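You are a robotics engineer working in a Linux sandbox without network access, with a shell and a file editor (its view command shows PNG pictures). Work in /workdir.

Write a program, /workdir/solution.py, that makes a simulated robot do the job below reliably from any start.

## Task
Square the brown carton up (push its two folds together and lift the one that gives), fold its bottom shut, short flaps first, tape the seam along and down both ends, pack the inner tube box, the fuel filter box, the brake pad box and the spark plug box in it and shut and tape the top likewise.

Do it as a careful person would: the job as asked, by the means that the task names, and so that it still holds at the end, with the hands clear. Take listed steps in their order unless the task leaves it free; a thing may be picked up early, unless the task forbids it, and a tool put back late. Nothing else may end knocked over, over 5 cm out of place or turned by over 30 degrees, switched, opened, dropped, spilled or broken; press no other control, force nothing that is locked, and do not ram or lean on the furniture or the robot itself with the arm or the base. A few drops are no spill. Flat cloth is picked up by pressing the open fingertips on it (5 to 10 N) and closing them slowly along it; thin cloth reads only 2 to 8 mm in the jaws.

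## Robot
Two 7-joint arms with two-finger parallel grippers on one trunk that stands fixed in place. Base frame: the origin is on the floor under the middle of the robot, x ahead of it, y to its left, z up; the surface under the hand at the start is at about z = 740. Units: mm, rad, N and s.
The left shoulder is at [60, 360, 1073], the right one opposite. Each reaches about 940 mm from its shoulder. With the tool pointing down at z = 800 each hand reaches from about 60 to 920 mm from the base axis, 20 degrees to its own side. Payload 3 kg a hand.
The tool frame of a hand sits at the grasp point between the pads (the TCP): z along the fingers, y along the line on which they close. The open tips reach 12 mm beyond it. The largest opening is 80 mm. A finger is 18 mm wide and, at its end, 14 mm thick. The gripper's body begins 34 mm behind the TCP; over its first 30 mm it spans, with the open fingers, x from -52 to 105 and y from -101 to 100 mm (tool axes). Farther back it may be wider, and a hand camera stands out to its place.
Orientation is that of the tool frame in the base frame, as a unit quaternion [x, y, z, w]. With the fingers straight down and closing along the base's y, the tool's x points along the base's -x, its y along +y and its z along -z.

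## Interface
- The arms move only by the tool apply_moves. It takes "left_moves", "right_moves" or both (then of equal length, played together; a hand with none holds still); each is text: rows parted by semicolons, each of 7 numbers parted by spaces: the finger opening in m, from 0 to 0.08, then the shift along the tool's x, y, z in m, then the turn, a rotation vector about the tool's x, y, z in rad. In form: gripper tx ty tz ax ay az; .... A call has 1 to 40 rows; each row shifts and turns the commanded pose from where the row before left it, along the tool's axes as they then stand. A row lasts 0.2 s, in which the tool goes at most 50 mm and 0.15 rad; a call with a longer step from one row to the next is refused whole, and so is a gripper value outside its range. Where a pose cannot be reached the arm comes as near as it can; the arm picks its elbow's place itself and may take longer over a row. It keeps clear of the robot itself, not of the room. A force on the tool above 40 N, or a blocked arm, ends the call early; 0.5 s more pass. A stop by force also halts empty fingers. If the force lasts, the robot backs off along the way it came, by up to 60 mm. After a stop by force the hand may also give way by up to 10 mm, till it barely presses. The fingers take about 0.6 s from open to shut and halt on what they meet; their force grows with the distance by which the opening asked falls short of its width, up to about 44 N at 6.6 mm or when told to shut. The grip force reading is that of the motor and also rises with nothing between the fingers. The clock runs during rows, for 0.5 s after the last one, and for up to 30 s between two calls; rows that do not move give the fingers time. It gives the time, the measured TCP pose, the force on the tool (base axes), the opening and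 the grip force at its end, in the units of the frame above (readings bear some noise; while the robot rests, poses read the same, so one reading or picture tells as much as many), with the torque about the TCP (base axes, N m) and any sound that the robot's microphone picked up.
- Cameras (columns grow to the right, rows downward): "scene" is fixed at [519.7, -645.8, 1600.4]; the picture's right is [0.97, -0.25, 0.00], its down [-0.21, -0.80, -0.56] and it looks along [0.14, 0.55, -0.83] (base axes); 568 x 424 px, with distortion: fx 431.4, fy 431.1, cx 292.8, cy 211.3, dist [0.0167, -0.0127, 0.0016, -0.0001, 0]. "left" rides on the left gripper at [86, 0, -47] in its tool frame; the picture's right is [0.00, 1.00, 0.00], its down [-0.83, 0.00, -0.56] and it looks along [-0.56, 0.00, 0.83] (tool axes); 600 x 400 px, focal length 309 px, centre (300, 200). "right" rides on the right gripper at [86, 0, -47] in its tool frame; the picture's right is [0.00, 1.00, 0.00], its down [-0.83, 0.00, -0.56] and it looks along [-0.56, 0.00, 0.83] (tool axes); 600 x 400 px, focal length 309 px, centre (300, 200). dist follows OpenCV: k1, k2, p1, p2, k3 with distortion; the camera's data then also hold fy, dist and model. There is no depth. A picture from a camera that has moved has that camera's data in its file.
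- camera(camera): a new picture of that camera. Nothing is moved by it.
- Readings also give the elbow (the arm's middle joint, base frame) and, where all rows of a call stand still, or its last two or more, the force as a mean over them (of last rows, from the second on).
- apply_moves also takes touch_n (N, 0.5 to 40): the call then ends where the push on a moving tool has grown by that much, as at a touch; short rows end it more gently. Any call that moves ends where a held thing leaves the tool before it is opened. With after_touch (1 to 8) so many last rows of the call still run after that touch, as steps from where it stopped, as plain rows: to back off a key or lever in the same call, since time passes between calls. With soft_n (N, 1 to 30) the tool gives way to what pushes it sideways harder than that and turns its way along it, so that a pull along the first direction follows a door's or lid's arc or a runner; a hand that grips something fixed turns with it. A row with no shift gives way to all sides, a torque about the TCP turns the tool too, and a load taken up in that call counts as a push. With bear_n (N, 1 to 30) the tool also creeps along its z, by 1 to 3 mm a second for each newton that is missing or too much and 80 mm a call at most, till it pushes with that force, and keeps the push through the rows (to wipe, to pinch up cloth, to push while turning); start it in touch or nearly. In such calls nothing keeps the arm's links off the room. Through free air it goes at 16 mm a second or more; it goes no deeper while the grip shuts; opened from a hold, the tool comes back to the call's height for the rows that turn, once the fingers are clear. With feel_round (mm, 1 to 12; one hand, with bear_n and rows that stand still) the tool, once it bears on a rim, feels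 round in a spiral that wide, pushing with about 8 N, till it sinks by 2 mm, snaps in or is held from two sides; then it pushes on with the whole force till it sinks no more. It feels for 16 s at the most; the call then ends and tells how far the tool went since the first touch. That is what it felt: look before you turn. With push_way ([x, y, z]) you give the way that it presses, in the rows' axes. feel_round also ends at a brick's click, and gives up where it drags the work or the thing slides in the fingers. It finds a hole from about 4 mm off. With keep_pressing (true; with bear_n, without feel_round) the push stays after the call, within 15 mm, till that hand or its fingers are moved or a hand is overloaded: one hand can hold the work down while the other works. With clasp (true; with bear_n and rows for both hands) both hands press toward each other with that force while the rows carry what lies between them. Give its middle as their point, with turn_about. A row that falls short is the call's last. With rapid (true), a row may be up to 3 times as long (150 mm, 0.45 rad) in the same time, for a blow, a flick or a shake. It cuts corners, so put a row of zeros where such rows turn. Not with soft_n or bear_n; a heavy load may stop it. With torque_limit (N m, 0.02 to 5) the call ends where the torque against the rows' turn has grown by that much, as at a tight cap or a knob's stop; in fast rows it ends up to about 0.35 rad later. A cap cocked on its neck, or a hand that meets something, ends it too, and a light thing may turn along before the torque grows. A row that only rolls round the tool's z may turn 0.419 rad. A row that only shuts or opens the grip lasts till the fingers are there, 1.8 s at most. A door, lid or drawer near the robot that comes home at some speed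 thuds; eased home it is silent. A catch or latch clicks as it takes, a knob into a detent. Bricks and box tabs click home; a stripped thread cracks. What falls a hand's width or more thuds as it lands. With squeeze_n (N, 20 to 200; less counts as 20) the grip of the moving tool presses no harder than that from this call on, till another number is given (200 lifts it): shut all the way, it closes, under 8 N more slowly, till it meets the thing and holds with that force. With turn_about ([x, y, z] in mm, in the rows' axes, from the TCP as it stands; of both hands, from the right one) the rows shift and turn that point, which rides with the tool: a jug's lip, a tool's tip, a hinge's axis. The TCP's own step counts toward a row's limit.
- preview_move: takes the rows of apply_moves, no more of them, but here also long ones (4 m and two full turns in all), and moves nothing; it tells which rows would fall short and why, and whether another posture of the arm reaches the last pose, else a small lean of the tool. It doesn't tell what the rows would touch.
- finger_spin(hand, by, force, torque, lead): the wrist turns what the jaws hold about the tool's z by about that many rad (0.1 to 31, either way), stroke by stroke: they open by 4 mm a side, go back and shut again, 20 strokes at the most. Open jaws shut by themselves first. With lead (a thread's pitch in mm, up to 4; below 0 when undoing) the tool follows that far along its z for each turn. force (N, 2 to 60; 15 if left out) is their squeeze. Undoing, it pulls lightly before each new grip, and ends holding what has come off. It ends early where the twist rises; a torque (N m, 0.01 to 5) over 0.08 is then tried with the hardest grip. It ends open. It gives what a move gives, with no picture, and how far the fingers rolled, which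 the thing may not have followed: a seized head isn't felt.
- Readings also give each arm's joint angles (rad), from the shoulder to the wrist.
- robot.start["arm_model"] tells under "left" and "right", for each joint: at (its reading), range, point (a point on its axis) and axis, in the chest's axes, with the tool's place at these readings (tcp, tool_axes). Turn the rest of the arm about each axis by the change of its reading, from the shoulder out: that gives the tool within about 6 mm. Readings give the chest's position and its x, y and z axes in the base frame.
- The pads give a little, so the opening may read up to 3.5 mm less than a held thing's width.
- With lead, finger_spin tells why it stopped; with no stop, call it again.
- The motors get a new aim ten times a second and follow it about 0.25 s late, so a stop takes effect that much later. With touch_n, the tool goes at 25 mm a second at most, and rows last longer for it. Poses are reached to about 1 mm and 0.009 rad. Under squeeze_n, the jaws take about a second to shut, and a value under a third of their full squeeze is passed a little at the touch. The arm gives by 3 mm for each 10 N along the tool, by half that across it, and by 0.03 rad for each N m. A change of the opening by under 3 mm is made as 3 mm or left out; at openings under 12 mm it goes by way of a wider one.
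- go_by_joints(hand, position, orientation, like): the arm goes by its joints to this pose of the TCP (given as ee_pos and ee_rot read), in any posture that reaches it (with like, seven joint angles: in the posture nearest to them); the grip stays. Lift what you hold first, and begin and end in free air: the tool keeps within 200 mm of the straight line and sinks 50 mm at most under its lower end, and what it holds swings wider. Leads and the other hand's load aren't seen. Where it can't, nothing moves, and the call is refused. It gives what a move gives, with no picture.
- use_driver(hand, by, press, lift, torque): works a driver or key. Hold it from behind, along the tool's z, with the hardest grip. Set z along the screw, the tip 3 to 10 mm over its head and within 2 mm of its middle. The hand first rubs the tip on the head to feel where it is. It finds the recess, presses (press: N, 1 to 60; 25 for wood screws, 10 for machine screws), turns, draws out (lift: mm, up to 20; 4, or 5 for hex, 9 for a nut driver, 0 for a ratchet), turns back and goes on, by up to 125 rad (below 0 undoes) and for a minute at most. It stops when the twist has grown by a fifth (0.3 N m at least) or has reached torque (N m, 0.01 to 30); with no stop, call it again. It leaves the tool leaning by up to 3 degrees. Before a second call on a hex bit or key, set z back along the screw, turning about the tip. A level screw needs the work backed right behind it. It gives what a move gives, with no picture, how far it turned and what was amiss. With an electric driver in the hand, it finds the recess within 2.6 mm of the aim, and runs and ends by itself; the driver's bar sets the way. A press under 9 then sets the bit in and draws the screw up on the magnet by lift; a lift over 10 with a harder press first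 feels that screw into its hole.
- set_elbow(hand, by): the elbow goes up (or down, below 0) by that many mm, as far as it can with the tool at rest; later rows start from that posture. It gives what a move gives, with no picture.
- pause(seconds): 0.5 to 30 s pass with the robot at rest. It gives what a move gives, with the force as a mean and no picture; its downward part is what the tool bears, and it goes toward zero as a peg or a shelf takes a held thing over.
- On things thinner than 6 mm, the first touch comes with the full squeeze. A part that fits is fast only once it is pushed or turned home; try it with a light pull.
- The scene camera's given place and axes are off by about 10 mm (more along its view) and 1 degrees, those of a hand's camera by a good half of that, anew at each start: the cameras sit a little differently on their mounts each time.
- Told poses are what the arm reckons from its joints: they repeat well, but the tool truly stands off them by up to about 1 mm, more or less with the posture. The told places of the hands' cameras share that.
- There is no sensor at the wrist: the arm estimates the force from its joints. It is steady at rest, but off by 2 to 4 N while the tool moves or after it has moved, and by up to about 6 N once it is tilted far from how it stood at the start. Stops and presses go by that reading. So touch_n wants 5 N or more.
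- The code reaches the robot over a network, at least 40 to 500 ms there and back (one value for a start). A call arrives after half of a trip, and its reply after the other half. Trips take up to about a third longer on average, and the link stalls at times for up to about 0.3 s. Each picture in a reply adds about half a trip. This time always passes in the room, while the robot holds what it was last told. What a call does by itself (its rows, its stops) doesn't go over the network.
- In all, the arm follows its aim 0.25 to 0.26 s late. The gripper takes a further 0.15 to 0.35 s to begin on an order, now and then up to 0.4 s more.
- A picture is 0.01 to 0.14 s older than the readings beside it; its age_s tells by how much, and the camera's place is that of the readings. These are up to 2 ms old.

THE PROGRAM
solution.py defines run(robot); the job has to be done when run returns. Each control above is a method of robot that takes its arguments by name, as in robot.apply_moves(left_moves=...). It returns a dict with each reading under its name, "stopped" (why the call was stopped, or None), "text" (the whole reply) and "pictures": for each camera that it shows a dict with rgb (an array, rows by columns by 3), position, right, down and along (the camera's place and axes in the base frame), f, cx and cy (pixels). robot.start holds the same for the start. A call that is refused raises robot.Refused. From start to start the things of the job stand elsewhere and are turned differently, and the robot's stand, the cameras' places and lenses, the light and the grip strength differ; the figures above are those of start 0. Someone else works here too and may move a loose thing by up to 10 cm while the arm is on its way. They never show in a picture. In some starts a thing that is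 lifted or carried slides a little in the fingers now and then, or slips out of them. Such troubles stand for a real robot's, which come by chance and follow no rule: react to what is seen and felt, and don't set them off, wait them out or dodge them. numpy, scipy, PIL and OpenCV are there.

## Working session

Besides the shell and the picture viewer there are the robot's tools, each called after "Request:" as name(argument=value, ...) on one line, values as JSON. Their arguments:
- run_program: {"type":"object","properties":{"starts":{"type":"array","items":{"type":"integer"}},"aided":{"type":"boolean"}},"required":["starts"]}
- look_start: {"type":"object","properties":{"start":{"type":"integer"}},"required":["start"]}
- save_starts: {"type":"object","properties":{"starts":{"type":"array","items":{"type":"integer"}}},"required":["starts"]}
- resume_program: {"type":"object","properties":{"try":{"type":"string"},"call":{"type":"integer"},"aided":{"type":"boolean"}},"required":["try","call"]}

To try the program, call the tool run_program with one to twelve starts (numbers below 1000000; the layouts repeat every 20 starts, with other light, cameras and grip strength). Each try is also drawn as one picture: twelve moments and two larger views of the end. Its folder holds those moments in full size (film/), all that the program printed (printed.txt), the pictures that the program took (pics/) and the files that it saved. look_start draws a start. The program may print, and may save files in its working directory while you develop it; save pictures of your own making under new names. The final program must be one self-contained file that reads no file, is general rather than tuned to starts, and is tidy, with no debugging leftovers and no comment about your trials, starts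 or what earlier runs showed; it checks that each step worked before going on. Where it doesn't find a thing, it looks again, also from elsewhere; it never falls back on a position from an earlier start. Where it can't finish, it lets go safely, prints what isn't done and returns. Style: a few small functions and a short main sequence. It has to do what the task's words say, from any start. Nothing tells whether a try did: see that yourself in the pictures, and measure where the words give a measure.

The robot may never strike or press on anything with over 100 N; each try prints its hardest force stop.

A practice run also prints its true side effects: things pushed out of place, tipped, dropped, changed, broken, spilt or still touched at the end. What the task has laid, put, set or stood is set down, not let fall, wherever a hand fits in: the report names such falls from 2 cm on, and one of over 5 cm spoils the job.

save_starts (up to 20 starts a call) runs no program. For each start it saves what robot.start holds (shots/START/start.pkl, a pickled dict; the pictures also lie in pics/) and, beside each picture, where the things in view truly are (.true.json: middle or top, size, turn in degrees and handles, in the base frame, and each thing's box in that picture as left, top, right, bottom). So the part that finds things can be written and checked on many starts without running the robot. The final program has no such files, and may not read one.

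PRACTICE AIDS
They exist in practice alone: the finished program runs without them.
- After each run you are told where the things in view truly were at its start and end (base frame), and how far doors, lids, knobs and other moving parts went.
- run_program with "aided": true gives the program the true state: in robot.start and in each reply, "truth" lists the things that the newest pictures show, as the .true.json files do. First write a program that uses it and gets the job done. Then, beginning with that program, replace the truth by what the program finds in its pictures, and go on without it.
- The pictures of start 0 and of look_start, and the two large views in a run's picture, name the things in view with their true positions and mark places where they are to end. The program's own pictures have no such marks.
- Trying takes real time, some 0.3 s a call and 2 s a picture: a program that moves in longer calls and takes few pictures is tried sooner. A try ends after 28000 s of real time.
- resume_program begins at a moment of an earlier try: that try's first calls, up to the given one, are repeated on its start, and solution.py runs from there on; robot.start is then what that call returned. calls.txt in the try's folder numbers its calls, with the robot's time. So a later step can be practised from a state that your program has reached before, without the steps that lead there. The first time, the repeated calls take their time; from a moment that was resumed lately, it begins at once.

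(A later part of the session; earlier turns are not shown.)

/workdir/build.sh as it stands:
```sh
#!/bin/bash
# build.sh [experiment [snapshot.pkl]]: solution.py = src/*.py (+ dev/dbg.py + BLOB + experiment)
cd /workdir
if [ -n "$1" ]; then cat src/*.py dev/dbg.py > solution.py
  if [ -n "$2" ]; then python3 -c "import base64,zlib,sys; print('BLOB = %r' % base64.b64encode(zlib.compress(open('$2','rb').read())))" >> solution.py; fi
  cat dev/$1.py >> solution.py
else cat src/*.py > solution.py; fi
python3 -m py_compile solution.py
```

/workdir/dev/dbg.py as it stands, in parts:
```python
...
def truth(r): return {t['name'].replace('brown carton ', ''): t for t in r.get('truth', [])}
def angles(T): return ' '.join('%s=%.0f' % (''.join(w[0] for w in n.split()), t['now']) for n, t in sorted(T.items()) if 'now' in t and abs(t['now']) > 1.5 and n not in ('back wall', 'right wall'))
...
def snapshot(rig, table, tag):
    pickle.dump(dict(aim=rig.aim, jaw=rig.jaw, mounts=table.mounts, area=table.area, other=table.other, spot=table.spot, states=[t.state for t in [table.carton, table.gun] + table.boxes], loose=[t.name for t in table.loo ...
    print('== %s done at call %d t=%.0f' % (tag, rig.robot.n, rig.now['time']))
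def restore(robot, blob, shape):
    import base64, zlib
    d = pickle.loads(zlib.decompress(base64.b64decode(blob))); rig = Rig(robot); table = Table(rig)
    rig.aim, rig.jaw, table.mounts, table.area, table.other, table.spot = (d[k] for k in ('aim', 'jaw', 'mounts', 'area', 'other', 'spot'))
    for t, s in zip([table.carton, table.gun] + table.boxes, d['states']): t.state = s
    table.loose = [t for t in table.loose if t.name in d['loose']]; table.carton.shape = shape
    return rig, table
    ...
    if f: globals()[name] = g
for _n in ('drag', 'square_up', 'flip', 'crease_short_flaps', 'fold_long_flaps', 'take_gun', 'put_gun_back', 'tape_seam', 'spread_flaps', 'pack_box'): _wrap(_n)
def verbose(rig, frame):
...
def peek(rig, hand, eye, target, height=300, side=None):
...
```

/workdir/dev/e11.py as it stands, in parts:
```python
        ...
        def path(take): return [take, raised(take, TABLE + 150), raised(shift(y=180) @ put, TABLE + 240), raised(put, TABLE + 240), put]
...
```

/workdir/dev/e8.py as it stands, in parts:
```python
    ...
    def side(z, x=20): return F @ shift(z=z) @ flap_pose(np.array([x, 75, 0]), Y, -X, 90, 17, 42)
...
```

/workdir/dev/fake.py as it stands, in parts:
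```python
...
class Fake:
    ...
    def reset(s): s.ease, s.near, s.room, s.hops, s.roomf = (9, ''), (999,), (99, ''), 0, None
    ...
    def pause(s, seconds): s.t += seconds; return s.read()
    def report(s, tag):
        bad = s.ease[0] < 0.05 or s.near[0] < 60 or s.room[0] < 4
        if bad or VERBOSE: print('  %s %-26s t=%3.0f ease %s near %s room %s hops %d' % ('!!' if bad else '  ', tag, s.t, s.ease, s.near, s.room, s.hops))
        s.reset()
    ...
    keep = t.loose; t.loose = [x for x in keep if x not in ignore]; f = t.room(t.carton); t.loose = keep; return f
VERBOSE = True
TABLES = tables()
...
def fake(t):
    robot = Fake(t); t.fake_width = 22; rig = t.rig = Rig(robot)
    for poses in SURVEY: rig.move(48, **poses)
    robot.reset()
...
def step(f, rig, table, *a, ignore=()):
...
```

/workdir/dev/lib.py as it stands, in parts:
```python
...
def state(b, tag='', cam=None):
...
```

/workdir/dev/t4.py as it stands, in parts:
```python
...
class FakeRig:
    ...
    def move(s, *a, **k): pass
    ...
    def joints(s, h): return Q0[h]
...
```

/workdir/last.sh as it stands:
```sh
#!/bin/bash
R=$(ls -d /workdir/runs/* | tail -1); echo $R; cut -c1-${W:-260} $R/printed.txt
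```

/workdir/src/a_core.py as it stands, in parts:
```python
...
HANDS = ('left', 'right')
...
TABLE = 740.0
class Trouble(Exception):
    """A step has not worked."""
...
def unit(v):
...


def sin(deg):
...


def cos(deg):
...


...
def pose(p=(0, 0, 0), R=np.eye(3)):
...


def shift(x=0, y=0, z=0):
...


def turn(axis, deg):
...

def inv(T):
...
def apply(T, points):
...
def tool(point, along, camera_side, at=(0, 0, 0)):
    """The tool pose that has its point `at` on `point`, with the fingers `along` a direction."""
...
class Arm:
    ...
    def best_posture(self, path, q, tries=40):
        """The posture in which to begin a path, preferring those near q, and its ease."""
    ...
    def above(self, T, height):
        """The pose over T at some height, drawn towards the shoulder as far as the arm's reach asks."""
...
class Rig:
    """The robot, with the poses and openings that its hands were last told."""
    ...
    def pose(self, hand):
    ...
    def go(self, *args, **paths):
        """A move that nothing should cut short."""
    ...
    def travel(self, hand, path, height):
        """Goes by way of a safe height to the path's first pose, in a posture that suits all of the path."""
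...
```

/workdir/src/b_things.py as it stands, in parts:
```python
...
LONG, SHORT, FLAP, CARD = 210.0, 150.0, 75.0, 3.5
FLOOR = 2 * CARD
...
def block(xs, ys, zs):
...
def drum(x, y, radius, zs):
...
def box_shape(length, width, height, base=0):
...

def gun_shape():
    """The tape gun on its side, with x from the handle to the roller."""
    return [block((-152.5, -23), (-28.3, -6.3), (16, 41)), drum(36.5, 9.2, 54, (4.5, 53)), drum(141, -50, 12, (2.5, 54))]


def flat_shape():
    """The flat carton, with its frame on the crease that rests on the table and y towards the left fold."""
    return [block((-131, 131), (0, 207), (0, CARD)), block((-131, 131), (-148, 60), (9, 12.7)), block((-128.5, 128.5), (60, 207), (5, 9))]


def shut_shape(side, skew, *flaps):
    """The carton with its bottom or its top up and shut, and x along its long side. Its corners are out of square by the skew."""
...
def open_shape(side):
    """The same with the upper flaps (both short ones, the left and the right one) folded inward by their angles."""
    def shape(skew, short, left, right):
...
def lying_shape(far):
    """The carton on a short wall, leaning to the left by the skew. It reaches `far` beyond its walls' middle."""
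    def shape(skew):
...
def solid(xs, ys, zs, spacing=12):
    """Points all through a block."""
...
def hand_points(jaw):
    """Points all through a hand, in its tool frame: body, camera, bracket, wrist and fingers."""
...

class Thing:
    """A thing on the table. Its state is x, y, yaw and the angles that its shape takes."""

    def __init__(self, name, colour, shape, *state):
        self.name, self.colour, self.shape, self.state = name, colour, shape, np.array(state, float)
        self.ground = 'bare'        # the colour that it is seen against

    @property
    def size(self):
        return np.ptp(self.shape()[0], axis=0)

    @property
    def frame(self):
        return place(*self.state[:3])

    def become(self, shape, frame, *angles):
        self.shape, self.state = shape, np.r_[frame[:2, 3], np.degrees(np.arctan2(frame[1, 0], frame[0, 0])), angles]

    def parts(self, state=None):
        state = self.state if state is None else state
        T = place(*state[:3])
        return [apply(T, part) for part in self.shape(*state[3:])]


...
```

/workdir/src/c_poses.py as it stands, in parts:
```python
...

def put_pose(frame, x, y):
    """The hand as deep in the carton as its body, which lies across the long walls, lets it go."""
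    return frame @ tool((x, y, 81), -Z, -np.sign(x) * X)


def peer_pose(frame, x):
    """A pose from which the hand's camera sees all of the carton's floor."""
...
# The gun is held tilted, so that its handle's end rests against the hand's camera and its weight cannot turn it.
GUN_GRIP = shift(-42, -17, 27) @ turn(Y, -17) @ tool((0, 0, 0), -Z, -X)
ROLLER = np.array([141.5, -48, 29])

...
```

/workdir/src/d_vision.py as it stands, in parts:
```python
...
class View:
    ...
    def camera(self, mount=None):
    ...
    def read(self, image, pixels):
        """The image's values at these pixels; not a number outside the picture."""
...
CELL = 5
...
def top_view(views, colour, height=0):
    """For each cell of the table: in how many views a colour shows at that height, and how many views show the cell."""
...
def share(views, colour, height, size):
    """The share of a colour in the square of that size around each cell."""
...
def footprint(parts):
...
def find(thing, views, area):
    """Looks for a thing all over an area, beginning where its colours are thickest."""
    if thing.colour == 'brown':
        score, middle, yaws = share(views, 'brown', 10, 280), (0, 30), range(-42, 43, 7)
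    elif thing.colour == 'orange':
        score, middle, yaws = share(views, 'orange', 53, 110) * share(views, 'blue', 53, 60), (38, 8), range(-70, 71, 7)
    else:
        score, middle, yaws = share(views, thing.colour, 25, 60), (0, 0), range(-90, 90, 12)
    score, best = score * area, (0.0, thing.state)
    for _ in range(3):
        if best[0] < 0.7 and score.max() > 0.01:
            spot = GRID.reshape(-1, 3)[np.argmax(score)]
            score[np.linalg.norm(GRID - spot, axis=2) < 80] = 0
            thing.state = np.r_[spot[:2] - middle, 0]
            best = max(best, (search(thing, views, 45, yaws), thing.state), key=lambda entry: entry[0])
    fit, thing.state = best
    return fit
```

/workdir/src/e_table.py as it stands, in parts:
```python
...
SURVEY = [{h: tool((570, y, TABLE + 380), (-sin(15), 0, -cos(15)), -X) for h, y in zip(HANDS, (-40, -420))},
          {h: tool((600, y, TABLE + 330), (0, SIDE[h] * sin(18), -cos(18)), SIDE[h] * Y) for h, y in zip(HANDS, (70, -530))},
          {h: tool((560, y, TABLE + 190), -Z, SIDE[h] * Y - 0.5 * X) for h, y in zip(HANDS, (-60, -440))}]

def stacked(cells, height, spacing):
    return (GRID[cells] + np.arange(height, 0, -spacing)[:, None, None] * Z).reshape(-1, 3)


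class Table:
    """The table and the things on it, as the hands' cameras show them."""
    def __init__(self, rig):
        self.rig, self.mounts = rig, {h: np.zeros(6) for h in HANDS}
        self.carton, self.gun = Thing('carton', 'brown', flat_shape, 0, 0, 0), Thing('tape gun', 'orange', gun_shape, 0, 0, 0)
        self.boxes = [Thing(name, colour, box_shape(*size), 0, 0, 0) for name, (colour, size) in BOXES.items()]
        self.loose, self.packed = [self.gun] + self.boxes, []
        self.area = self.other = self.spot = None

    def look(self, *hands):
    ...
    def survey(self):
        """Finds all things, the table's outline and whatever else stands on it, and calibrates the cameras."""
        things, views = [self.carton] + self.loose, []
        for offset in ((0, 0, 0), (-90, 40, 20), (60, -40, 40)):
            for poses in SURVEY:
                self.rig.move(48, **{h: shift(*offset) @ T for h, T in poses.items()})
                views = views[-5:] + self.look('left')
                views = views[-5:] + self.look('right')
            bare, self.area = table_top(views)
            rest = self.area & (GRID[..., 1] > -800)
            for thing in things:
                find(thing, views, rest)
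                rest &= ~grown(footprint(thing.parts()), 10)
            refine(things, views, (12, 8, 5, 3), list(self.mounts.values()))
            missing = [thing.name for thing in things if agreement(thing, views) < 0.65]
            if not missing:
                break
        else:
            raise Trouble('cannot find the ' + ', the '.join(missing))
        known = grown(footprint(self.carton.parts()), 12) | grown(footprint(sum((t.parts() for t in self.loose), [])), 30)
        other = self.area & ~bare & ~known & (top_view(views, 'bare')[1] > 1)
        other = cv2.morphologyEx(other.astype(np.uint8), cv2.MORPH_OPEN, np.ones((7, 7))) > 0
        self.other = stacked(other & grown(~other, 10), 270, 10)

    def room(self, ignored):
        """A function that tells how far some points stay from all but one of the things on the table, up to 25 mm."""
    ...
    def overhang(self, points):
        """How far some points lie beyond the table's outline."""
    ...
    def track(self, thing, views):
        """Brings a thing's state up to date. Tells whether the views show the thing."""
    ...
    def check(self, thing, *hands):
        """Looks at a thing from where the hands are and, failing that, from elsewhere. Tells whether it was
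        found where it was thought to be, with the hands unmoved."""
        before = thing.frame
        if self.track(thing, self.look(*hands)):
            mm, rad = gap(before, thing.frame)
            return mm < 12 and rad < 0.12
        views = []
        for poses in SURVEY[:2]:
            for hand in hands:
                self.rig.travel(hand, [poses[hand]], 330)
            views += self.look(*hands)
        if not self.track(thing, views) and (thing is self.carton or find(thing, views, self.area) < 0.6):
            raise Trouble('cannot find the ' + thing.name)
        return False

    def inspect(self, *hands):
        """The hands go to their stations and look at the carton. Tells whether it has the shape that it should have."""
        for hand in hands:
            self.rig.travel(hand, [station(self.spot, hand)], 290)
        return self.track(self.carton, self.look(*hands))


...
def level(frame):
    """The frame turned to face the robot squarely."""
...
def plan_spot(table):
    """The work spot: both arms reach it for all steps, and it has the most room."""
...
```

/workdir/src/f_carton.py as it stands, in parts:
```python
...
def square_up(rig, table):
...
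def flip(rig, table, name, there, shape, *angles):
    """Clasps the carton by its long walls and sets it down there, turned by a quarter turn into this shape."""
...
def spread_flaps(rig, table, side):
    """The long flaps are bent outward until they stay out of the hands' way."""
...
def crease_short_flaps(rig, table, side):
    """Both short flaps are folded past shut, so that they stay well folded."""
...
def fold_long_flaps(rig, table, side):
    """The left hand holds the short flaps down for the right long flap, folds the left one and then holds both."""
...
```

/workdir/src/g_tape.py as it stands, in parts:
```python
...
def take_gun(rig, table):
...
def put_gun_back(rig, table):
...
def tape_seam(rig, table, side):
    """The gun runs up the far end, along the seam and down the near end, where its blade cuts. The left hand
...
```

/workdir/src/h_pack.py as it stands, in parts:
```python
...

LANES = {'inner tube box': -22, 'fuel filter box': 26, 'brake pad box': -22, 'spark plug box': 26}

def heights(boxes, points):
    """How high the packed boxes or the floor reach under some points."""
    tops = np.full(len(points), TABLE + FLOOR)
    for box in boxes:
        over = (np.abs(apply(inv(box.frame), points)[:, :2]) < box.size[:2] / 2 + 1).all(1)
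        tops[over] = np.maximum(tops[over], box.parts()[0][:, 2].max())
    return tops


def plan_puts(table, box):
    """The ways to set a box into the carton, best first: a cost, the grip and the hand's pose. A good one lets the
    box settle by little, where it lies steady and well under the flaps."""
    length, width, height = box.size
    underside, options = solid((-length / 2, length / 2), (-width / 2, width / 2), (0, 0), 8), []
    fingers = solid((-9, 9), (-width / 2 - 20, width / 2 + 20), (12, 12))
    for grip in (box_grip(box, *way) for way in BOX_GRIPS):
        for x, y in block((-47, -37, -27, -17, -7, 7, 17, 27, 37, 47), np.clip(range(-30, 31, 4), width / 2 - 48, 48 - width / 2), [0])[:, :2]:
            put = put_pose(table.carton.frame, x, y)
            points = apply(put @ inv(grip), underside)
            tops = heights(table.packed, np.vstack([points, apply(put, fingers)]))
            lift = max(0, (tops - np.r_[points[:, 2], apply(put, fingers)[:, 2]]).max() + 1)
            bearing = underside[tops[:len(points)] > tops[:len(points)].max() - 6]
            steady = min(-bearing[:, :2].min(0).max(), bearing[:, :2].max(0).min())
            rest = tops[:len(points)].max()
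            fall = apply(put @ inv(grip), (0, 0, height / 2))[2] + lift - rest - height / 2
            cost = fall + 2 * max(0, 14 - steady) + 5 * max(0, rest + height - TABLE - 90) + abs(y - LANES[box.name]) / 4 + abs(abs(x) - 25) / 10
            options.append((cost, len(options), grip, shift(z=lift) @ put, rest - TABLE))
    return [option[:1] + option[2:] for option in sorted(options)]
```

```bash
cd /workdir; python3 - <<'E'
p='src/b_things.py'; s=open(p).read()
a=s.index('def gun_shape'); b=s.index('def flat_shape')
s=s[:a]+'''def gun_shape(face):
    """The tape gun on its good side (face 1) or turned over (-1), with its frame under the roll and x towards the roller."""
    parts = [block((-189, -59.5), (-37.5, -15.5), (16, 41)), drum(0, 0, 54, (4.5, 53)), drum(104.5, -59.2, 12, (2.5, 54))]
    return lambda: [part * (1, face, 1) for part in parts]


'''+s[b:]
a=s.index('class Thing'); b=s.index('    @property\n    def size')
s=s[:a]+'''class Thing:
    """A thing on the table, with a shape for each side that it may lie on. Its state is x, y, yaw and the
    angles that its shape takes."""

    def __init__(self, name, colour, *sides):
        self.name, self.colour, self.sides, self.shape, self.state = name, colour, sides, sides[0], np.zeros(3)
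        self.ground = 'bare'        # the colour that it is seen against

'''+s[b:]
s=s.replace('''def gun_shape(face)''','''def box_sides(length, width, height):
    return box_shape(length, width, height), box_shape(length, height, width), box_shape(width, height, length)


def gun_shape(face)''')
open(p,'w').write(s)
p='src/c_poses.py'; s=open(p).read()
s=s.replace("shift(-42, -17, 27) @ turn(Y, -17)","shift(-78.5, -26.2, 27) @ turn(Y, -17)").replace("np.array([141.5, -48, 29])","np.array([105, -57.2, 29])")
s=s.replace('''def put_pose(frame''','''def shove_pose(box, yaw, lean):
    """The shut fingers on top of a box."""
    return box.frame @ shift(z=box.size[2]) @ turn(Z, yaw) @ turn(Y, lean) @ tool((0, 0, 0), -Z, X, at=(9 * np.sign(lean), 0, 12))


def put_pose(frame''')
open(p,'w').write(s)
p='src/d_vision.py'; s=open(p).read()
s=s.replace("(38, 8), range(-70, 71, 7)","(0, 0), range(-180, 180, 8)")
s=s.replace("score, middle, yaws = share(views, thing.colour, 25, 60)","score, middle, yaws = share(views, thing.colour, thing.parts()[0][:, 2].max() - TABLE, 60)")
open(p,'w').write(s)
p='src/e_table.py'; s=open(p).read()
s=s.replace('''Thing('carton', 'brown', flat_shape, 0, 0, 0), Thing('tape gun', 'orange', gun_shape, 0, 0, 0)''','''Thing('carton', 'brown', flat_shape), Thing('tape gun', 'orange', gun_shape(1), gun_shape(-1))''')
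s=s.replace("Thing(name, colour, box_shape(*size), 0, 0, 0)","Thing(name, colour, *box_sides(*size))")
s=s.replace("for offset in ((0, 0, 0), (-90, 40, 20), (60, -40, 40)):","for offset in OFFSETS:")
s=s.replace('''

def stacked(''','''OFFSETS = ((0, 0, 0), (-90, 40, 20), (60, -40, 40))


def stacked(''')
a=s.index("        views = []\n        for poses in SURVEY[:2]"); b=s.index('    def inspect')
s=s[:a]+'''        self.seek(thing, *hands)
        return False

    def seek(self, thing, *hands):
        """Looks for a thing from several places: the carton near where it was, any other all over the table."""
        for offset in OFFSETS:
            views = []
            for poses in SURVEY[:2]:
                for hand in hands:
                    self.rig.travel(hand, [shift(*offset) @ poses[hand]], 330)
                views += self.look(*hands)
            if self.track(thing, views) if thing is self.carton else find_any_side(thing, views, self.area, thing.sides) > 0.6:
                return
        raise Trouble('cannot find the ' + thing.name)

'''+s[b:]
open(p,'w').write(s)
E
cat >> src/d_vision.py <<'E'


def find_any_side(thing, views, area, shapes):
    fits = []
    for thing.shape in shapes:
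        fits.append((find(thing, views, area), thing.shape, thing.state))
    fit, thing.shape, thing.state = max(fits, key=lambda entry: entry[0])
    return fit
E
cat >> src/h_pack.py <<'E'


def in_reach(rig, hand, *path):
    arm = rig.arm[hand]
    return arm.best_posture([arm.above(path[0], 280), *path], rig.joints(hand), 8)[1] > 0.05


def plan_take(rig, hand, room, frame, grip, jaw, margin):
    """The hand's pose for this grip on either end of a box, if it has room and is in reach."""
    takes = [frame @ turn(Z, end) @ grip for end in (0, 180)]
    options = [(room(apply(take, hand_points(jaw))), k, take) for k, take in enumerate(takes)]
    return next((take for free, _, take in sorted(options, reverse=True) if free > margin and in_reach(rig, hand, take)), None)


def shove(rig, table, hand, box, grip):
    """The fingertips press on a box and slide it by the shortest way to where the hand can take it."""
    room, (length, width, height) = table.room(box), box.size
    body = apply(box.frame, solid((-length / 2, length / 2), (-width / 2, width / 2), (height / 2, height / 2), 8))
    least, hand_body = min(room(body), 6) - 2, hand_points(0)
    for way in (mm * np.array([cos(a), sin(a), 0]) for mm in range(20, 201, 15) for a in range(0, 360, 20)):
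        if table.overhang(body + way + 10 * unit(way)) > 0 or min(room(body + s * way) for s in np.linspace(0.1, 1, 7)) < least \
                or plan_take(rig, hand, room, pose(way) @ box.frame, grip, width + 18, 14) is None:
            continue
        presses = [shove_pose(box, yaw, lean) for lean in (0, 25, -25) for yaw in range(0, 360, 20)]
        frees = [min(12, *(room(apply(press, hand_body) + s * way) for s in (0, 0.5, 1))) for press in presses]
        for press in (presses[k] for k in np.argsort(np.negative(frees), kind='stable')):
            if in_reach(rig, hand, press, pose(way) @ press):
                rig.jaw[hand] = 0
                rig.travel(hand, [shift(z=90) @ press, press, pose(way) @ press], 280)
                if table.check(box, hand):
                    rig.go(**{hand: shift(z=15) @ press})
                    rig.go(5, **{hand: press})
                    rig.move(8, 0.03, 2, {'bear_n': 6}, **{hand: [press] * 4 + [pose(way) @ press]})
                    rig.go(**{hand: shift(z=90) @ rig.aim[hand]})
                    box.state[:2] += way[:2]
                    table.check(box, hand)
                return
    raise Trouble('there is no room to take the ' + box.name)


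def is_inside(rig, table, hand, box, x):
    """Looks into the carton. If the box is there, it counts as packed, where it is seen to lie."""
    rig.travel(hand, [peer_pose(table.carton.frame, x)], 262)
    views = table.look(hand)
    inside = footprint([apply(table.carton.frame, block((-LONG / 2, LONG / 2), (-SHORT / 2, SHORT / 2), [0]))])
    if (top_view(views, box.colour, 30)[0] * inside).sum() * CELL ** 2 < 300:
        return False
    box.ground = 'brown'
    if not table.track(box, views):
        bases = {FLOOR} | {other.parts()[0][:, 2].max() - TABLE for other in table.packed}
        find_any_side(box, views, inside, [box_shape(*np.ptp(side()[0], axis=0), base) for side in box.sides for base in bases])
    table.loose.remove(box)
    table.packed.append(box)
    return True


def pack_box(rig, table, box):
    for _ in range(8):
        hand = 'left' if apply(inv(table.carton.frame), box.frame[:3, 3])[1] > -60 else 'right'
        _, grip, put, rest = next(option for option in plan_puts(table, box) if in_reach(rig, hand, option[2]))
        width = box.size[1]
        take = plan_take(rig, hand, table.room(box), box.frame, grip, width + 18, 4)
        if take is None:
            shove(rig, table, hand, box, grip)
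            continue
        rig.jaw[hand], held = width + 18, inv(box.frame) @ take
        rig.travel(hand, [shift(z=90) @ take, take], 280)
        if not table.check(box, hand):
            continue
        take = box.frame @ held
        try:
            rig.go(**{hand: shift(z=35) @ take})
            rig.go(10, **{hand: take})
            rig.grip(20, **{hand: 0})
            if abs(rig.width(hand) - width) > 8:
                raise Trouble('the grip has missed')
            rig.travel(hand, [shift(z=60) @ put, put], 280)
            rig.move(8, options={'touch_n': 8}, **{hand: put})
            box.become(box_shape(*box.size, rest), put @ inv(grip))
        except Trouble as why:
            print('The %s: %s.' % (box.name, why))
        rig.grip(**{hand: width + 10})
        if is_inside(rig, table, hand, box, apply(inv(table.carton.frame), put[:3, 3])[0]):
            return
        table.seek(box, *HANDS)
        table.inspect(*HANDS)
    raise Trouble('cannot pack the ' + box.name)
E
cat > src/i_main.py <<'E'


# ---------------------------------------------------------------- the job

def shut_and_tape(rig, table, side):
    crease_short_flaps(rig, table, side)
    fold_long_flaps(rig, table, side)
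    take_gun(rig, table)
    tape_seam(rig, table, side)
    put_gun_back(rig, table)
    table.inspect(*HANDS)


def run(robot):
    rig = Rig(robot)
    table = Table(rig)
    try:
        table.survey()
        square_up(rig, table)
        flip(rig, table, 'stand', table.spot, open_shape('bottom'), 0, 0, 0, 0)
        spread_flaps(rig, table, 'bottom')
        shut_and_tape(rig, table, 'bottom')
        flip(rig, table, 'tip', level(table.spot), lying_shape(59), 0)
        flip(rig, table, 'right', table.spot, open_shape('top'), 0, 0, 0, 0)
        spread_flaps(rig, table, 'top')
        for box in table.boxes:
            pack_box(rig, table, box)
        table.inspect(*HANDS)
        shut_and_tape(rig, table, 'top')
    except Trouble as why:
        print('Not done: %s.' % why)
E
python3 - <<'E'
p='/workdir/dev/dbg.py'; s=open(p).read()
s=s.replace("'pack_box'): _wrap","'pack_box', 'shove'): _wrap")
s=s.replace("states=[t.state for t in [table.carton, table.gun] + table.boxes],","states=[t.state for t in [table.carton, table.gun] + table.boxes], shapes=[t.shape()[0] for t in table.boxes],")
s=s.replace("    table.loose = [t for","""    for t, c in zip(table.boxes, d['shapes']):
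        t.shape = box_shape(*np.ptp(c, axis=0), c[:, 2].min())
        if t.name not in d['loose']: table.packed.append(t); t.ground = 'brown'
    table.loose = [t for""")
open(p,'w').write(s)
E
rm dev/table*.pkl; grep -n "Thing(" dev/t1.py dev/t4.py dev/fake.py; cat > dev/t7.py <<'E'
exec(open('/workdir/dev/fake.py').read())
import sys
VERBOSE = sys.argv[1] == 'v'
def is_inside(rig, table, hand, box, x):
    rig.travel(hand, [peer_pose(table.carton.frame, x)], 262); table.loose.remove(box); table.packed.append(box)
    print('       ', box.name, apply(inv(table.carton.frame), box.frame[:3, 3])[:2], box.parts()[0][:, 2].min() - TABLE) if VERBOSE else 0
    return True
for n in map(int, sys.argv[2:]):
    t = TABLES[n]; robot, rig = fake(t); t0 = time.time()
    t.spot = plan_spot(t); print('layout', n, t.spot[:2, 3]); t.carton.become(shut_shape('bottom', 2), t.spot @ shift(8, 4) @ turn(Z, 6)); t.inspect(*HANDS); robot.reset()
    step(flip, rig, t, 'tip', level(t.spot), lying_shape(59), 0)
    step(flip, rig, t, 'right', t.spot, open_shape('top'), 0, 0, 0, 0); step(spread_flaps, rig, t, 'top')
    for box in t.boxes:
        t.fake_width = box.size[1]; b = box.state.copy(); _shove = shove
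        def shove(rig, table, hand, box, grip): _shove(rig, table, hand, box, grip); print('     shove', box.name, (box.state - b)[:2])
        step(pack_box, rig, t, box, ignore=(box,)); shove = _shove
    t.fake_width = 22; t.inspect(*HANDS); step(crease_short_flaps, rig, t, 'top'); step(fold_long_flaps, rig, t, 'top'); step(take_gun, rig, t, ignore=(t.gun,))
    step(tape_seam, rig, t, 'top', ignore=(t.gun,)); step(put_gun_back, rig, t, ignore=(t.gun,)); print('   cpu %.0f' % (time.time() - t0))
E
sed -i 's/^VERBOSE = True/VERBOSE = True; Rig.heard = lambda s, x: True/; s/s.near\[0\] < 60/(s.near[0] < (5 if s.near[1:3] == ("hand", "hand") else 60))/' dev/fake.py; time python3 dev/t7.py v 18
```

```text
dev/t1.py:27:    things = [Thing('carton', 'brown', flat_shape, 0, 0, 0), Thing('gun', 'orange', gun_shape, 0, 0, 0)] + [Thing(n, c, box_shape(*s), 0, 0, 0) for n, (c, s) in BOXES.items()]
layout 18 [ 500.   -241.19]
  !! flip tip                   t= 50 ease (0.03, 'l6') near (149, 'hand', 'hand', 10) room (22, 'l11') hops 2
     flip right                 t= 86 ease (0.38, 'l25') near (149, 'hand', 'hand', 24) room (14, 'l25') hops 2
     spread_flaps top           t=103 ease (0.58, 'r37') near (42, 'hand', 'hand', 35) room (25, 'l34') hops 0
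     shove inner tube box [25.  43.3]
        inner tube box [ -6.88 -22.  ] 7.0
     pack_box inner tube box    t=135 ease (0.41, 'l53') near (85, 'wrist', 'fore', 55) room (23, 'l44') hops 1
        fuel filter box [-14.5 -14. ] 51.0
     pack_box fuel filter box   t=153 ease (0.44, 'l61') near (85, 'wrist', 'fore', 63) room (25, 'l56') hops 0
        brake pad box [-12. -14.] 91.0
     pack_box brake pad box     t=175 ease (0.46, 'l69') near (85, 'wrist', 'fore', 71) room (25, 'l64') hops 0
     shove spark plug box [10.   17.32]
        spark plug box [29.06 30.  ] 7.0
     pack_box spark plug box    t=206 ease (0.35, 'l86') near (109, 'hand', 'hand', 86) room (25, 'l72') hops 1
  !! crease_short_flaps top     t=232 ease (0.01, 'r91') near (34, 'hand', 'hand', 92) room (25, 'l87') hops 1
     fold_long_flaps top        t=273 ease (0.37, 'l113') near (7, 'hand', 'hand', 113) room (25, 'l100') hops 1
     take_gun                   t=284 ease (0.69, 'r116') near (115, 'hand', 'fore', 118) room (25, 'r116') hops 0
     tape_seam top              t=325 ease (0.1, 'r128') near (53, 'hand', 'hand', 125) room (15, 'r121') hops 0
     put_gun_back               t=335 ease (0.69, 'r134') near (153, 'hand', 'hand', 134) room (25, 'r134') hops 0
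   cpu 11
real	2m22.628s
user	2m45.489s
sys	0m0.501s
```

```bash
cd /workdir; python3 - <<'E'
p='src/h_pack.py'; s=open(p).read()
s=s.replace("5 * max(0, rest + height - TABLE - 90)","3 * max(0, rest + height - TABLE - 80)").replace("box.size[:2] / 2 + 1)","box.size[:2] / 2 + 2.5)")
s=s.replace("'inner tube box': -22, 'fuel filter box': 26, 'brake pad box': -22, 'spark plug box': 26","'inner tube box': -25, 'fuel filter box': 30, 'brake pad box': -25, 'spark plug box': 30")
open(p,'w').write(s)
E
export OMP_NUM_THREADS=1; (python3 dev/t7.py q 0 1 2 3 4 5 6 7 8 9 > /tmp/a.txt 2>&1 & python3 dev/t7.py q 10 11 12 13 14 15 16 17 18 19 > /tmp/b.txt 2>&1; wait); cat /tmp/a.txt /tmp/b.txt | grep -v cpu | sed 's/  */ /g' | cut -c1-150
```

```text
layout 0 [ 550. -201.18]
 shove spark plug box [-6.08 34.47]
layout 1 [ 550. -201.18]
layout 2 [ 510. -221.14]
 !! flip tip t= 50 ease (0.08, 'l6') near (149, 'hand', 'hand', 10) room (1, 'r10') hops 2
 !! pack_box fuel filter box t=146 ease (0.04, 'l55') near (93, 'wrist', 'fore', 60) room (25, 'l51') hops 1
 !! crease_short_flaps top t=217 ease (0.03, 'r85') near (34, 'hand', 'hand', 86) room (2, 'l83') hops 1
 !! take_gun t=268 ease (0.35, 'r110') near (10, 'hand', 'fore', 114) room (25, 'r110') hops 0
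 !! tape_seam top t=309 ease (0.08, 'r122') near (53, 'hand', 'hand', 119) room (1, 'r116') hops 0
layout 3 [ 520. -251.25]
 shove fuel filter box [20. 0.]
 shove brake pad box [18.79 6.84]
layout 4 [ 550. -201.18]
layout 5 [ 540. -169.93]
 !! crease_short_flaps top t=221 ease (0.15, 'r87') near (34, 'hand', 'hand', 88) room (1, 'l85') hops 1
 !! tape_seam top t=309 ease (0.08, 'r122') near (53, 'hand', 'hand', 119) room (1, 'r115') hops 0
layout 6 [ 590. -163.57]
 shove brake pad box [50. 0.]
layout 7 [ 570. -183.07]
 !! tape_seam top t=299 ease (0.18, 'r118') near (53, 'hand', 'hand', 115) room (2, 'r111') hops 0
layout 8 [ 550. -201.18]
 shove spark plug box [25. 43.3]
layout 9 [ 550. -201.18]
 shove spark plug box [46.98 17.1 ]
 !! tape_seam top t=314 ease (0.15, 'r121') near (53, 'hand', 'hand', 118) room (1, 'r114') hops 0
layout 10 [ 540. -209.76]
 shove inner tube box [-75.18 27.36]
layout 11 [ 490. -248.38]
 !! flip tip t= 50 ease (0.0, 'l6') near (149, 'hand', 'hand', 10) room (17, 'l11') hops 2
 shove spark plug box [17.5 30.31]
 !! crease_short_flaps top t=232 ease (0.0, 'r94') near (34, 'hand', 'hand', 95) room (25, 'l90') hops 1
layout 12 [ 550. -201.18]
layout 13 [ 600. -153.25]
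 shove fuel filter box [-26.81 22.5 ]
 !! tape_seam top t=320 ease (0.25, 'r127') near (53, 'hand', 'hand', 124) room (1, 'r120') hops 0
layout 14 [ 580. -187.38]
 shove inner tube box [61.08 22.23]
 shove fuel filter box [10. 17.32]
 shove spark plug box [47.5 82.27]
layout 15 [ 490. -223.72]
 !! flip tip t= 50 ease (0.04, 'l6') near (149, 'hand', 'hand', 10) room (2, 'l10') hops 2
 shove spark plug box [20. 0.]
 !! crease_short_flaps top t=225 ease (0.01, 'r88') near (34, 'hand', 'hand', 89) room (1, 'r88') hops 1
 !! fold_long_flaps top t=265 ease (0.39, 'l110') near (7, 'hand', 'hand', 110) room (0, 'l107') hops 1
 !! tape_seam top t=316 ease (0.05, 'r125') near (53, 'hand', 'hand', 122) room (1, 'l122') hops 0
layout 16 [ 530. -230.87]
 shove spark plug box [ 6.08 34.47]
layout 17 [ 550. -201.18]
layout 18 [ 500. -241.19]
 !! flip tip t= 50 ease (0.03, 'l6') near (149, 'hand', 'hand', 10) room (22, 'l11') hops 2
 shove inner tube box [25. 43.3]
 shove spark plug box [10. 17.32]
 !! crease_short_flaps top t=242 ease (0.01, 'r97') near (34, 'hand', 'hand', 98) room (25, 'l100') hops 1
layout 19 [ 550. -201.18]
 !! crease_short_flaps top t=211 ease (0.16, 'r83') near (34, 'hand', 'hand', 84) room (3, 'l81') hops 1
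 !! tape_seam top t=303 ease (0.15, 'r120') near (53, 'hand', 'hand', 117) room (1, 'r113') hops 0
```

```bash
cd /workdir; cat >> dev/dbg.py <<'E'
import builtins, traceback
LINES = []
def print(*a):
    LINES.append(' '.join(str(x) for x in a)); open('log.txt', 'a').write(LINES[-1] + '\n')
def digest():
    keep = [l for l in LINES if any(w in l for w in ('stopped', 'refused', 'thud', 'leant', 'Not done', 'The ', ' False ', 'Error', 'reach', 'end t='))]
    builtins.print('\n'.join(l[:170] for l in keep[-12:]))
E
cat > dev/full.py <<'E'
_run = run
_put = put_gun_back
def put_gun_back(rig, table):
    _put(rig, table)
    if PEEK:
        rim = pose(table.carton.frame[:3, 3] + (table.carton.parts()[0][:, 2].max() - TABLE) * Z, table.carton.frame[:3, :3])
        try:
            peek(rig, 'left', apply(rim, (-215, 130, 90)), apply(rim, (-108, 0, -30)), 330); peek(rig, 'left', apply(rim, (215, 130, 90)), apply(rim, (108, 0, -30)), 330)
        except Exception as e: print('peek', e)
PEEK = True
def run(robot):
    try: _run(robot)
    except Exception: print('Error', traceback.format_exc()[-600:])
    T = truth(robot.camera(camera='scene')); print('end t=%.0f' % robot.pause(seconds=0.5)['time'], angles(T)); digest()
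E
sed -i 's#printed.txt#log.txt#' last.sh; ./build.sh full
```

```text
(no output)
```

Request:
run_program(starts=[1,4,17], aided=true)

```text
start 1: the program ran to its end; ended at 605 s after 307 calls; force stops 0; side effects: fuel filter box was let fall 3 cm into its place; picture: runs/077_start1/film.png
truly, at the start (base frame, mm): brown carton middle [636.0, -125.0, 742.0], turned -59.0 degrees; inner tube box middle [682.0, 72.0, 762.0], turned 164.0 degrees; brown carton inside top [593.0, -151.0, 818.0], turned -59.0 degrees; fuel filter box middle [777.0, 184.0, 760.0], turned 27.0 degrees; brake pad box middle [548.0, 164.0, 751.0], turned -5.0 degrees; spark plug box middle [489.0, 73.0, 753.0], turned 83.0 degrees; brown carton left bottom flap middle [543.0, -146.0, 748.0], turned to 0.0 degrees (shut 90.0, open 0.0); brown carton front bottom flap middle [556.0, -174.0, 742.0], turned to 0.0 degrees (shut 90.0, open 0.0); brown carton back bottom flap middle [634.0, -302.0, 751.0], turned to 0.0 degrees (shut 90.0, open 0.0); brown carton left wall middle [620.0, -99.0, 748.0], turned to 2.0 degrees (shut 90.0, open 0.0); brown carton right bottom flap middle [653.0, -325.0, 744.0], turned to -0.0 degrees (shut 90.0, open 0.0); brown carton back wall middle [714.0, -253.0, 751.0], turned to 178.0 degrees (shut 90.0, open 0.0); brown carton left top flap middle [697.0, -52.0, 748.0], turned to 0.0 degrees (shut 90.0, open 0.0); brown carton front top flap middle [716.0, -76.0, 742.0], turned to 0.0 degrees (shut 90.0, open 0.0); brown carton back top flap middle [794.0, -204.0, 751.0], turned to 0.0 degrees (shut 90.0, open 0.0); blue tape gun middle [661.0, -525.0, 769.0], turned 30.0 degrees
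truly, at the end (base frame, mm): brown carton middle [517.0, -126.0, 797.0], turned 22.0 degrees; brown carton front top flap middle [531.0, -162.0, 853.0], turned to 90.3 degrees (shut 90.0, open 0.0); blue tape gun middle [658.0, -531.0, 769.0], turned 30.0 degrees; brown carton back top flap middle [566.0, -231.0, 853.0], turned to 90.2 degrees (shut 90.0, open 0.0); brown carton back wall middle [581.0, -266.0, 797.0], turned to 92.6 degrees (shut 90.0, open 0.0); brown carton right top flap middle [613.0, -172.0, 849.0], turned to 90.0 degrees (shut 90.0, open 0.0); brown carton left top flap middle [484.0, -221.0, 849.0], turned to 90.0 degrees (shut 90.0, open 0.0); brown carton right wall middle [648.0, -156.0, 797.0], turned to 87.4 degrees (shut 90.0, open 0.0); brown carton front bottom flap middle [531.0, -162.0, 742.0], turned to 90.0 degrees (shut 90.0, open 0.0); brown carton left wall middle [450.0, -237.0, 797.0], turned to 87.4 degrees (shut 90.0, open 0.0); leaflet middle [978.0, -226.0, 873.0], turned -92.0 degrees
truly, parts that move: brown carton left bottom flap turns from 90 (shut) to 0 (open) degrees: 0 at the start, 0 to 89.7 on the way, 89.7 at the end; brown carton front bottom flap turns from 90 (shut) to 0 (open) degrees: 0 at the start, -54.7 to 90 on the way, 90 at the end; brown carton back bottom flap turns from 90 (shut) to 0 (open) degrees: 0 at the start, -54.7 to 90 on the way, 90 at the end; brown carton left wall turns from 90 (shut) to 0 (open) degrees: 2 at the start, 2 to 122.4 on the way, 87.4 at the end; brown carton right bottom flap turns from 90 (shut) to 0 (open) degrees: -0 at the start, -0 to 89.7 on the way, 89.7 at the end; brown carton back wall turns from 90 (shut) to 0 (open) degrees: 178 at the start, 57.6 to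 178 on the way, 92.6 at the end; brown carton left top flap turns from 90 (shut) to 0 (open) degrees: 0 at the start, 0 to 90.2 on the way, 90 at the end; brown carton front top flap turns from 90 (shut) to 0 (open) degrees: 0 at the start, -80.8 to 90.3 on the way, 90.3 at the end
  #13 t=22 see carton False 0.63 was [ 690.3 -214.5   31.6] is [ 690.3 -214.5   31.6] true [ 675.  -188.5  -59. ] lw=2
  #25 t=44 see carton False 0.62 was [ 690.2 -214.2   31.6] is [ 690.2 -214.2   31.6] true [ 675.  -188.5  -59. ] lw=2
   #194 t=405 stopped in row 8 (left hand): the force on the tool changed by as much as was asked; the commanded pose now lies on the row's line, as far along as the tool
end t=605 btf=90 fbf=90 ftf=90 ltf=90 lw=87 rtf=90

start 4: the program ran to its end; ended at 579 s after 289 calls; force stops 0; side effects: inner tube box was let fall 2 cm into its place; picture: runs/077_start4/film.png
truly, at the start (base frame, mm): brown carton middle [601.0, -184.0, 742.0], turned -85.0 degrees; inner tube box middle [624.0, 131.0, 762.0], turned -30.0 degrees; brown carton inside top [552.0, -189.0, 818.0], turned -85.0 degrees; fuel filter box middle [740.0, 121.0, 760.0], turned -82.0 degrees; brake pad box middle [500.0, 89.0, 751.0], turned 144.0 degrees; spark plug box middle [480.0, -20.0, 753.0], turned 87.0 degrees; brown carton back bottom flap middle [522.0, -342.0, 751.0], turned to 0.0 degrees (shut 90.0, open 0.0); brown carton back wall middle [615.0, -334.0, 751.0], turned to 178.0 degrees (shut 90.0, open 0.0); brown carton right bottom flap middle [529.0, -372.0, 744.0], turned to -0.0 degrees (shut 90.0, open 0.0); brown carton right wall middle [618.0, -364.0, 744.0], turned to 2.0 degrees (shut 90.0, open 0.0); brown carton back top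 flap middle [709.0, -325.0, 751.0], turned to 0.0 degrees (shut 90.0, open 0.0); brown carton front bottom flap middle [508.0, -193.0, 742.0], turned to 0.0 degrees (shut 90.0, open 0.0); brown carton right top flap middle [708.0, -355.0, 744.0], turned to -0.0 degrees (shut 90.0, open 0.0); brown carton left bottom flap middle [509.0, -163.0, 748.0], turned to 0.0 degrees (shut 90.0, open 0.0); brown carton left wall middle [598.0, -154.0, 748.0], turned to 2.0 degrees (shut 90.0, open 0.0); brown carton front top flap middle [694.0, -175.0, 742.0], turned to 0.0 degrees (shut 90.0, open 0.0)
truly, at the end (base frame, mm): brown carton middle [457.0, -158.0, 797.0], turned 20.0 degrees; brown carton back top flap middle [503.0, -264.0, 853.0], turned to 90.0 degrees (shut 90.0, open 0.0); brown carton front top flap middle [470.0, -193.0, 853.0], turned to 90.3 degrees (shut 90.0, open 0.0); brown carton back wall middle [516.0, -299.0, 797.0], turned to 92.6 degrees (shut 90.0, open 0.0); brown carton right top flap middle [551.0, -206.0, 849.0], turned to 90.0 degrees (shut 90.0, open 0.0); brown carton left top flap middle [421.0, -251.0, 849.0], turned to 90.0 degrees (shut 90.0, open 0.0); blue tape gun middle [782.0, -568.0, 769.0], turned -5.0 degrees; brown carton right wall middle [586.0, -192.0, 797.0], turned to 87.4 degrees (shut 90.0, open 0.0); brown carton front bottom flap middle [470.0, -193.0, 742.0], turned to 90.0 degrees (shut 90.0, open 0.0); brown carton left wall middle [386.0, -266.0, 797.0], turned to 87.4 degrees (shut 90.0, open 0.0)
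truly, parts that move: brown carton back bottom flap turns from 90 (shut) to 0 (open) degrees: 0 at the start, -55.9 to 90.3 on the way, 90 at the end; brown carton back wall turns from 90 (shut) to 0 (open) degrees: 178 at the start, 58 to 178 on the way, 92.6 at the end; brown carton right bottom flap turns from 90 (shut) to 0 (open) degrees: -0 at the start, -0 to 90.2 on the way, 89.7 at the end; brown carton right wall turns from 90 (shut) to 0 (open) degrees: 2 at the start, 2 to 122 on the way, 87.4 at the end; brown carton back top flap turns from 90 (shut) to 0 (open) degrees: 0 at the start, -86.8 to 90.3 on the way, 90 at the end; brown carton front bottom flap turns from 90 (shut) to 0 (open) degrees: 0 at the start, -55.2 to 90.3 on the way, 90 at the end; brown carton right top flap turns from 90 (shut) to 0 (open) degrees: -0 at the start, -0 to 90.5 on the way, 90 at the end; brown carton left bottom flap turns from 90 (shut) to 0 (open) degrees: 0 at the start, 0 to 90.1 on the way, 89.7 at the end
   #176 t=374 stopped in row 8 (left hand): the force on the tool changed by as much as was asked; the commanded pose now lies on the row's line, as far along as the tool
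end t=578 btf=90 fbf=90 ftf=90 ltf=90 lw=87 rtf=90

start 17: the program ran to its end; ended at 265 s after 120 calls; force stops 0; side effects: none; picture: runs/077_start17/film.png
truly, at the start (base frame, mm): brown carton middle [626.0, -211.0, 742.0], turned -115.0 degrees; inner tube box middle [744.0, 17.0, 762.0], turned -138.0 degrees; brown carton inside top [582.0, -189.0, 818.0], turned -115.0 degrees; fuel filter box middle [727.0, 128.0, 760.0], turned -89.0 degrees; brake pad box middle [518.0, 109.0, 751.0], turned -81.0 degrees; spark plug box middle [623.0, 77.0, 753.0], turned 177.0 degrees; brown carton back wall middle [562.0, -346.0, 751.0], turned to 178.0 degrees (shut 90.0, open 0.0); brown carton back top flap middle [647.0, -386.0, 751.0], turned to 0.0 degrees (shut 90.0, open 0.0); brown carton back bottom flap middle [477.0, -306.0, 751.0], turned to 0.0 degrees (shut 90.0, open 0.0); blue tape gun middle [677.0, -539.0, 769.0], turned 32.0 degrees; brown carton front top flap middle [711.0, -251.0, 742.0], turned to 0.0 degrees (shut 90.0, open 0.0); brown carton left wall middle [639.0, -183.0, 748.0], turned to 2.0 degrees (shut 90.0, open 0.0); brown carton left top flap middle [720.0, -222.0, 748.0], turned to 0.0 degrees (shut 90.0, open 0.0); brown carton front bottom flap middle [542.0, -170.0, 742.0], turned to 0.0 degrees (shut 90.0, open 0.0); brown carton left bottom flap middle [558.0, -145.0, 748.0], turned to 0.0 degrees (shut 90.0, open 0.0)
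truly, at the end (base frame, mm): brown carton middle [521.0, -118.0, 871.0], turned -152.0 degrees; inner tube box middle [744.0, 17.0, 762.0], turned -138.0 degrees; brown carton inside top [557.0, -186.0, 921.0], turned -152.0 degrees; fuel filter box middle [727.0, 128.0, 760.0], turned -89.0 degrees; brake pad box middle [518.0, 109.0, 751.0], turned -81.0 degrees; spark plug box middle [623.0, 77.0, 753.0], turned 177.0 degrees; brown carton front bottom flap middle [539.0, -152.0, 927.0], turned to 90.3 degrees (shut 90.0, open 0.0); brown carton left bottom flap middle [615.0, -154.0, 923.0], turned to 90.0 degrees (shut 90.0, open 0.0); brown carton right bottom flap middle [495.0, -221.0, 923.0], turned to 90.0 degrees (shut 90.0, open 0.0); brown carton back bottom flap middle [571.0, -223.0, 927.0], turned to 90.3 degrees (shut 90.0, open 0.0); brown carton left wall middle [649.0, -137.0, 871.0], turned to 87.7 degrees (shut 90.0, open 0.0); brown carton front top flap middle [522.0, -119.0, 778.0], turned to 1.6 degrees (shut 90.0, open 0.0); brown carton right wall middle [461.0, -238.0, 871.0], turned to 87.7 degrees (shut 90.0, open 0.0); brown carton back wall middle [589.0, -256.0, 871.0], turned to 92.3 degrees (shut 90.0, open 0.0); brown carton left top flap middle [649.0, -137.0, 782.0], turned to 0.0 degrees (shut 90.0, open 0.0); brown carton right top flap middle [461.0, -238.0, 782.0], turned to 0.0 degrees (shut 90.0, open 0.0)
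truly, parts that move: brown carton back wall turns from 90 (shut) to 0 (open) degrees: 178 at the start, 55.9 to 178 on the way, 92.3 at the end; brown carton back top flap turns from 90 (shut) to 0 (open) degrees: 0 at the start, 0 to 3.3 on the way, 3.2 at the end; brown carton back bottom flap turns from 90 (shut) to 0 (open) degrees: 0 at the start, -55.1 to 90.3 on the way, 90.3 at the end; brown carton front top flap turns from 90 (shut) to 0 (open) degrees: 0 at the start, -0.7 to 3.3 on the way, 1.6 at the end; brown carton left wall turns from 90 (shut) to 0 (open) degrees: 2 at the start, 2 to 124.1 on the way, 87.7 at the end; brown carton left top flap turns from 90 (shut) to 0 (open) degrees: 0 at the start, 0 to 0 on the way, 0 at the end; brown carton front bottom flap turns from 90 (shut) to 0 (open) degrees: 0 at the start, -54.3 to 90.3 on the way, 90.3 at the end; brown carton left bottom flap turns from 90 (shut) to 0 (open) degrees: 0 at the start, 0 to 90 on the way, 90 at the end
   #110 t=263 heard: thud / stopped in row 16 (right hand): the held thing left the tool; the commanded pose is now the measured one
Not done: stopped in row 16 (right hand): the held thing left the tool; the commanded pose is now the measured one.
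end t=264 bbf=90 fbf=90 ftf=2 lbf=90 lw=88 rbf=90
```

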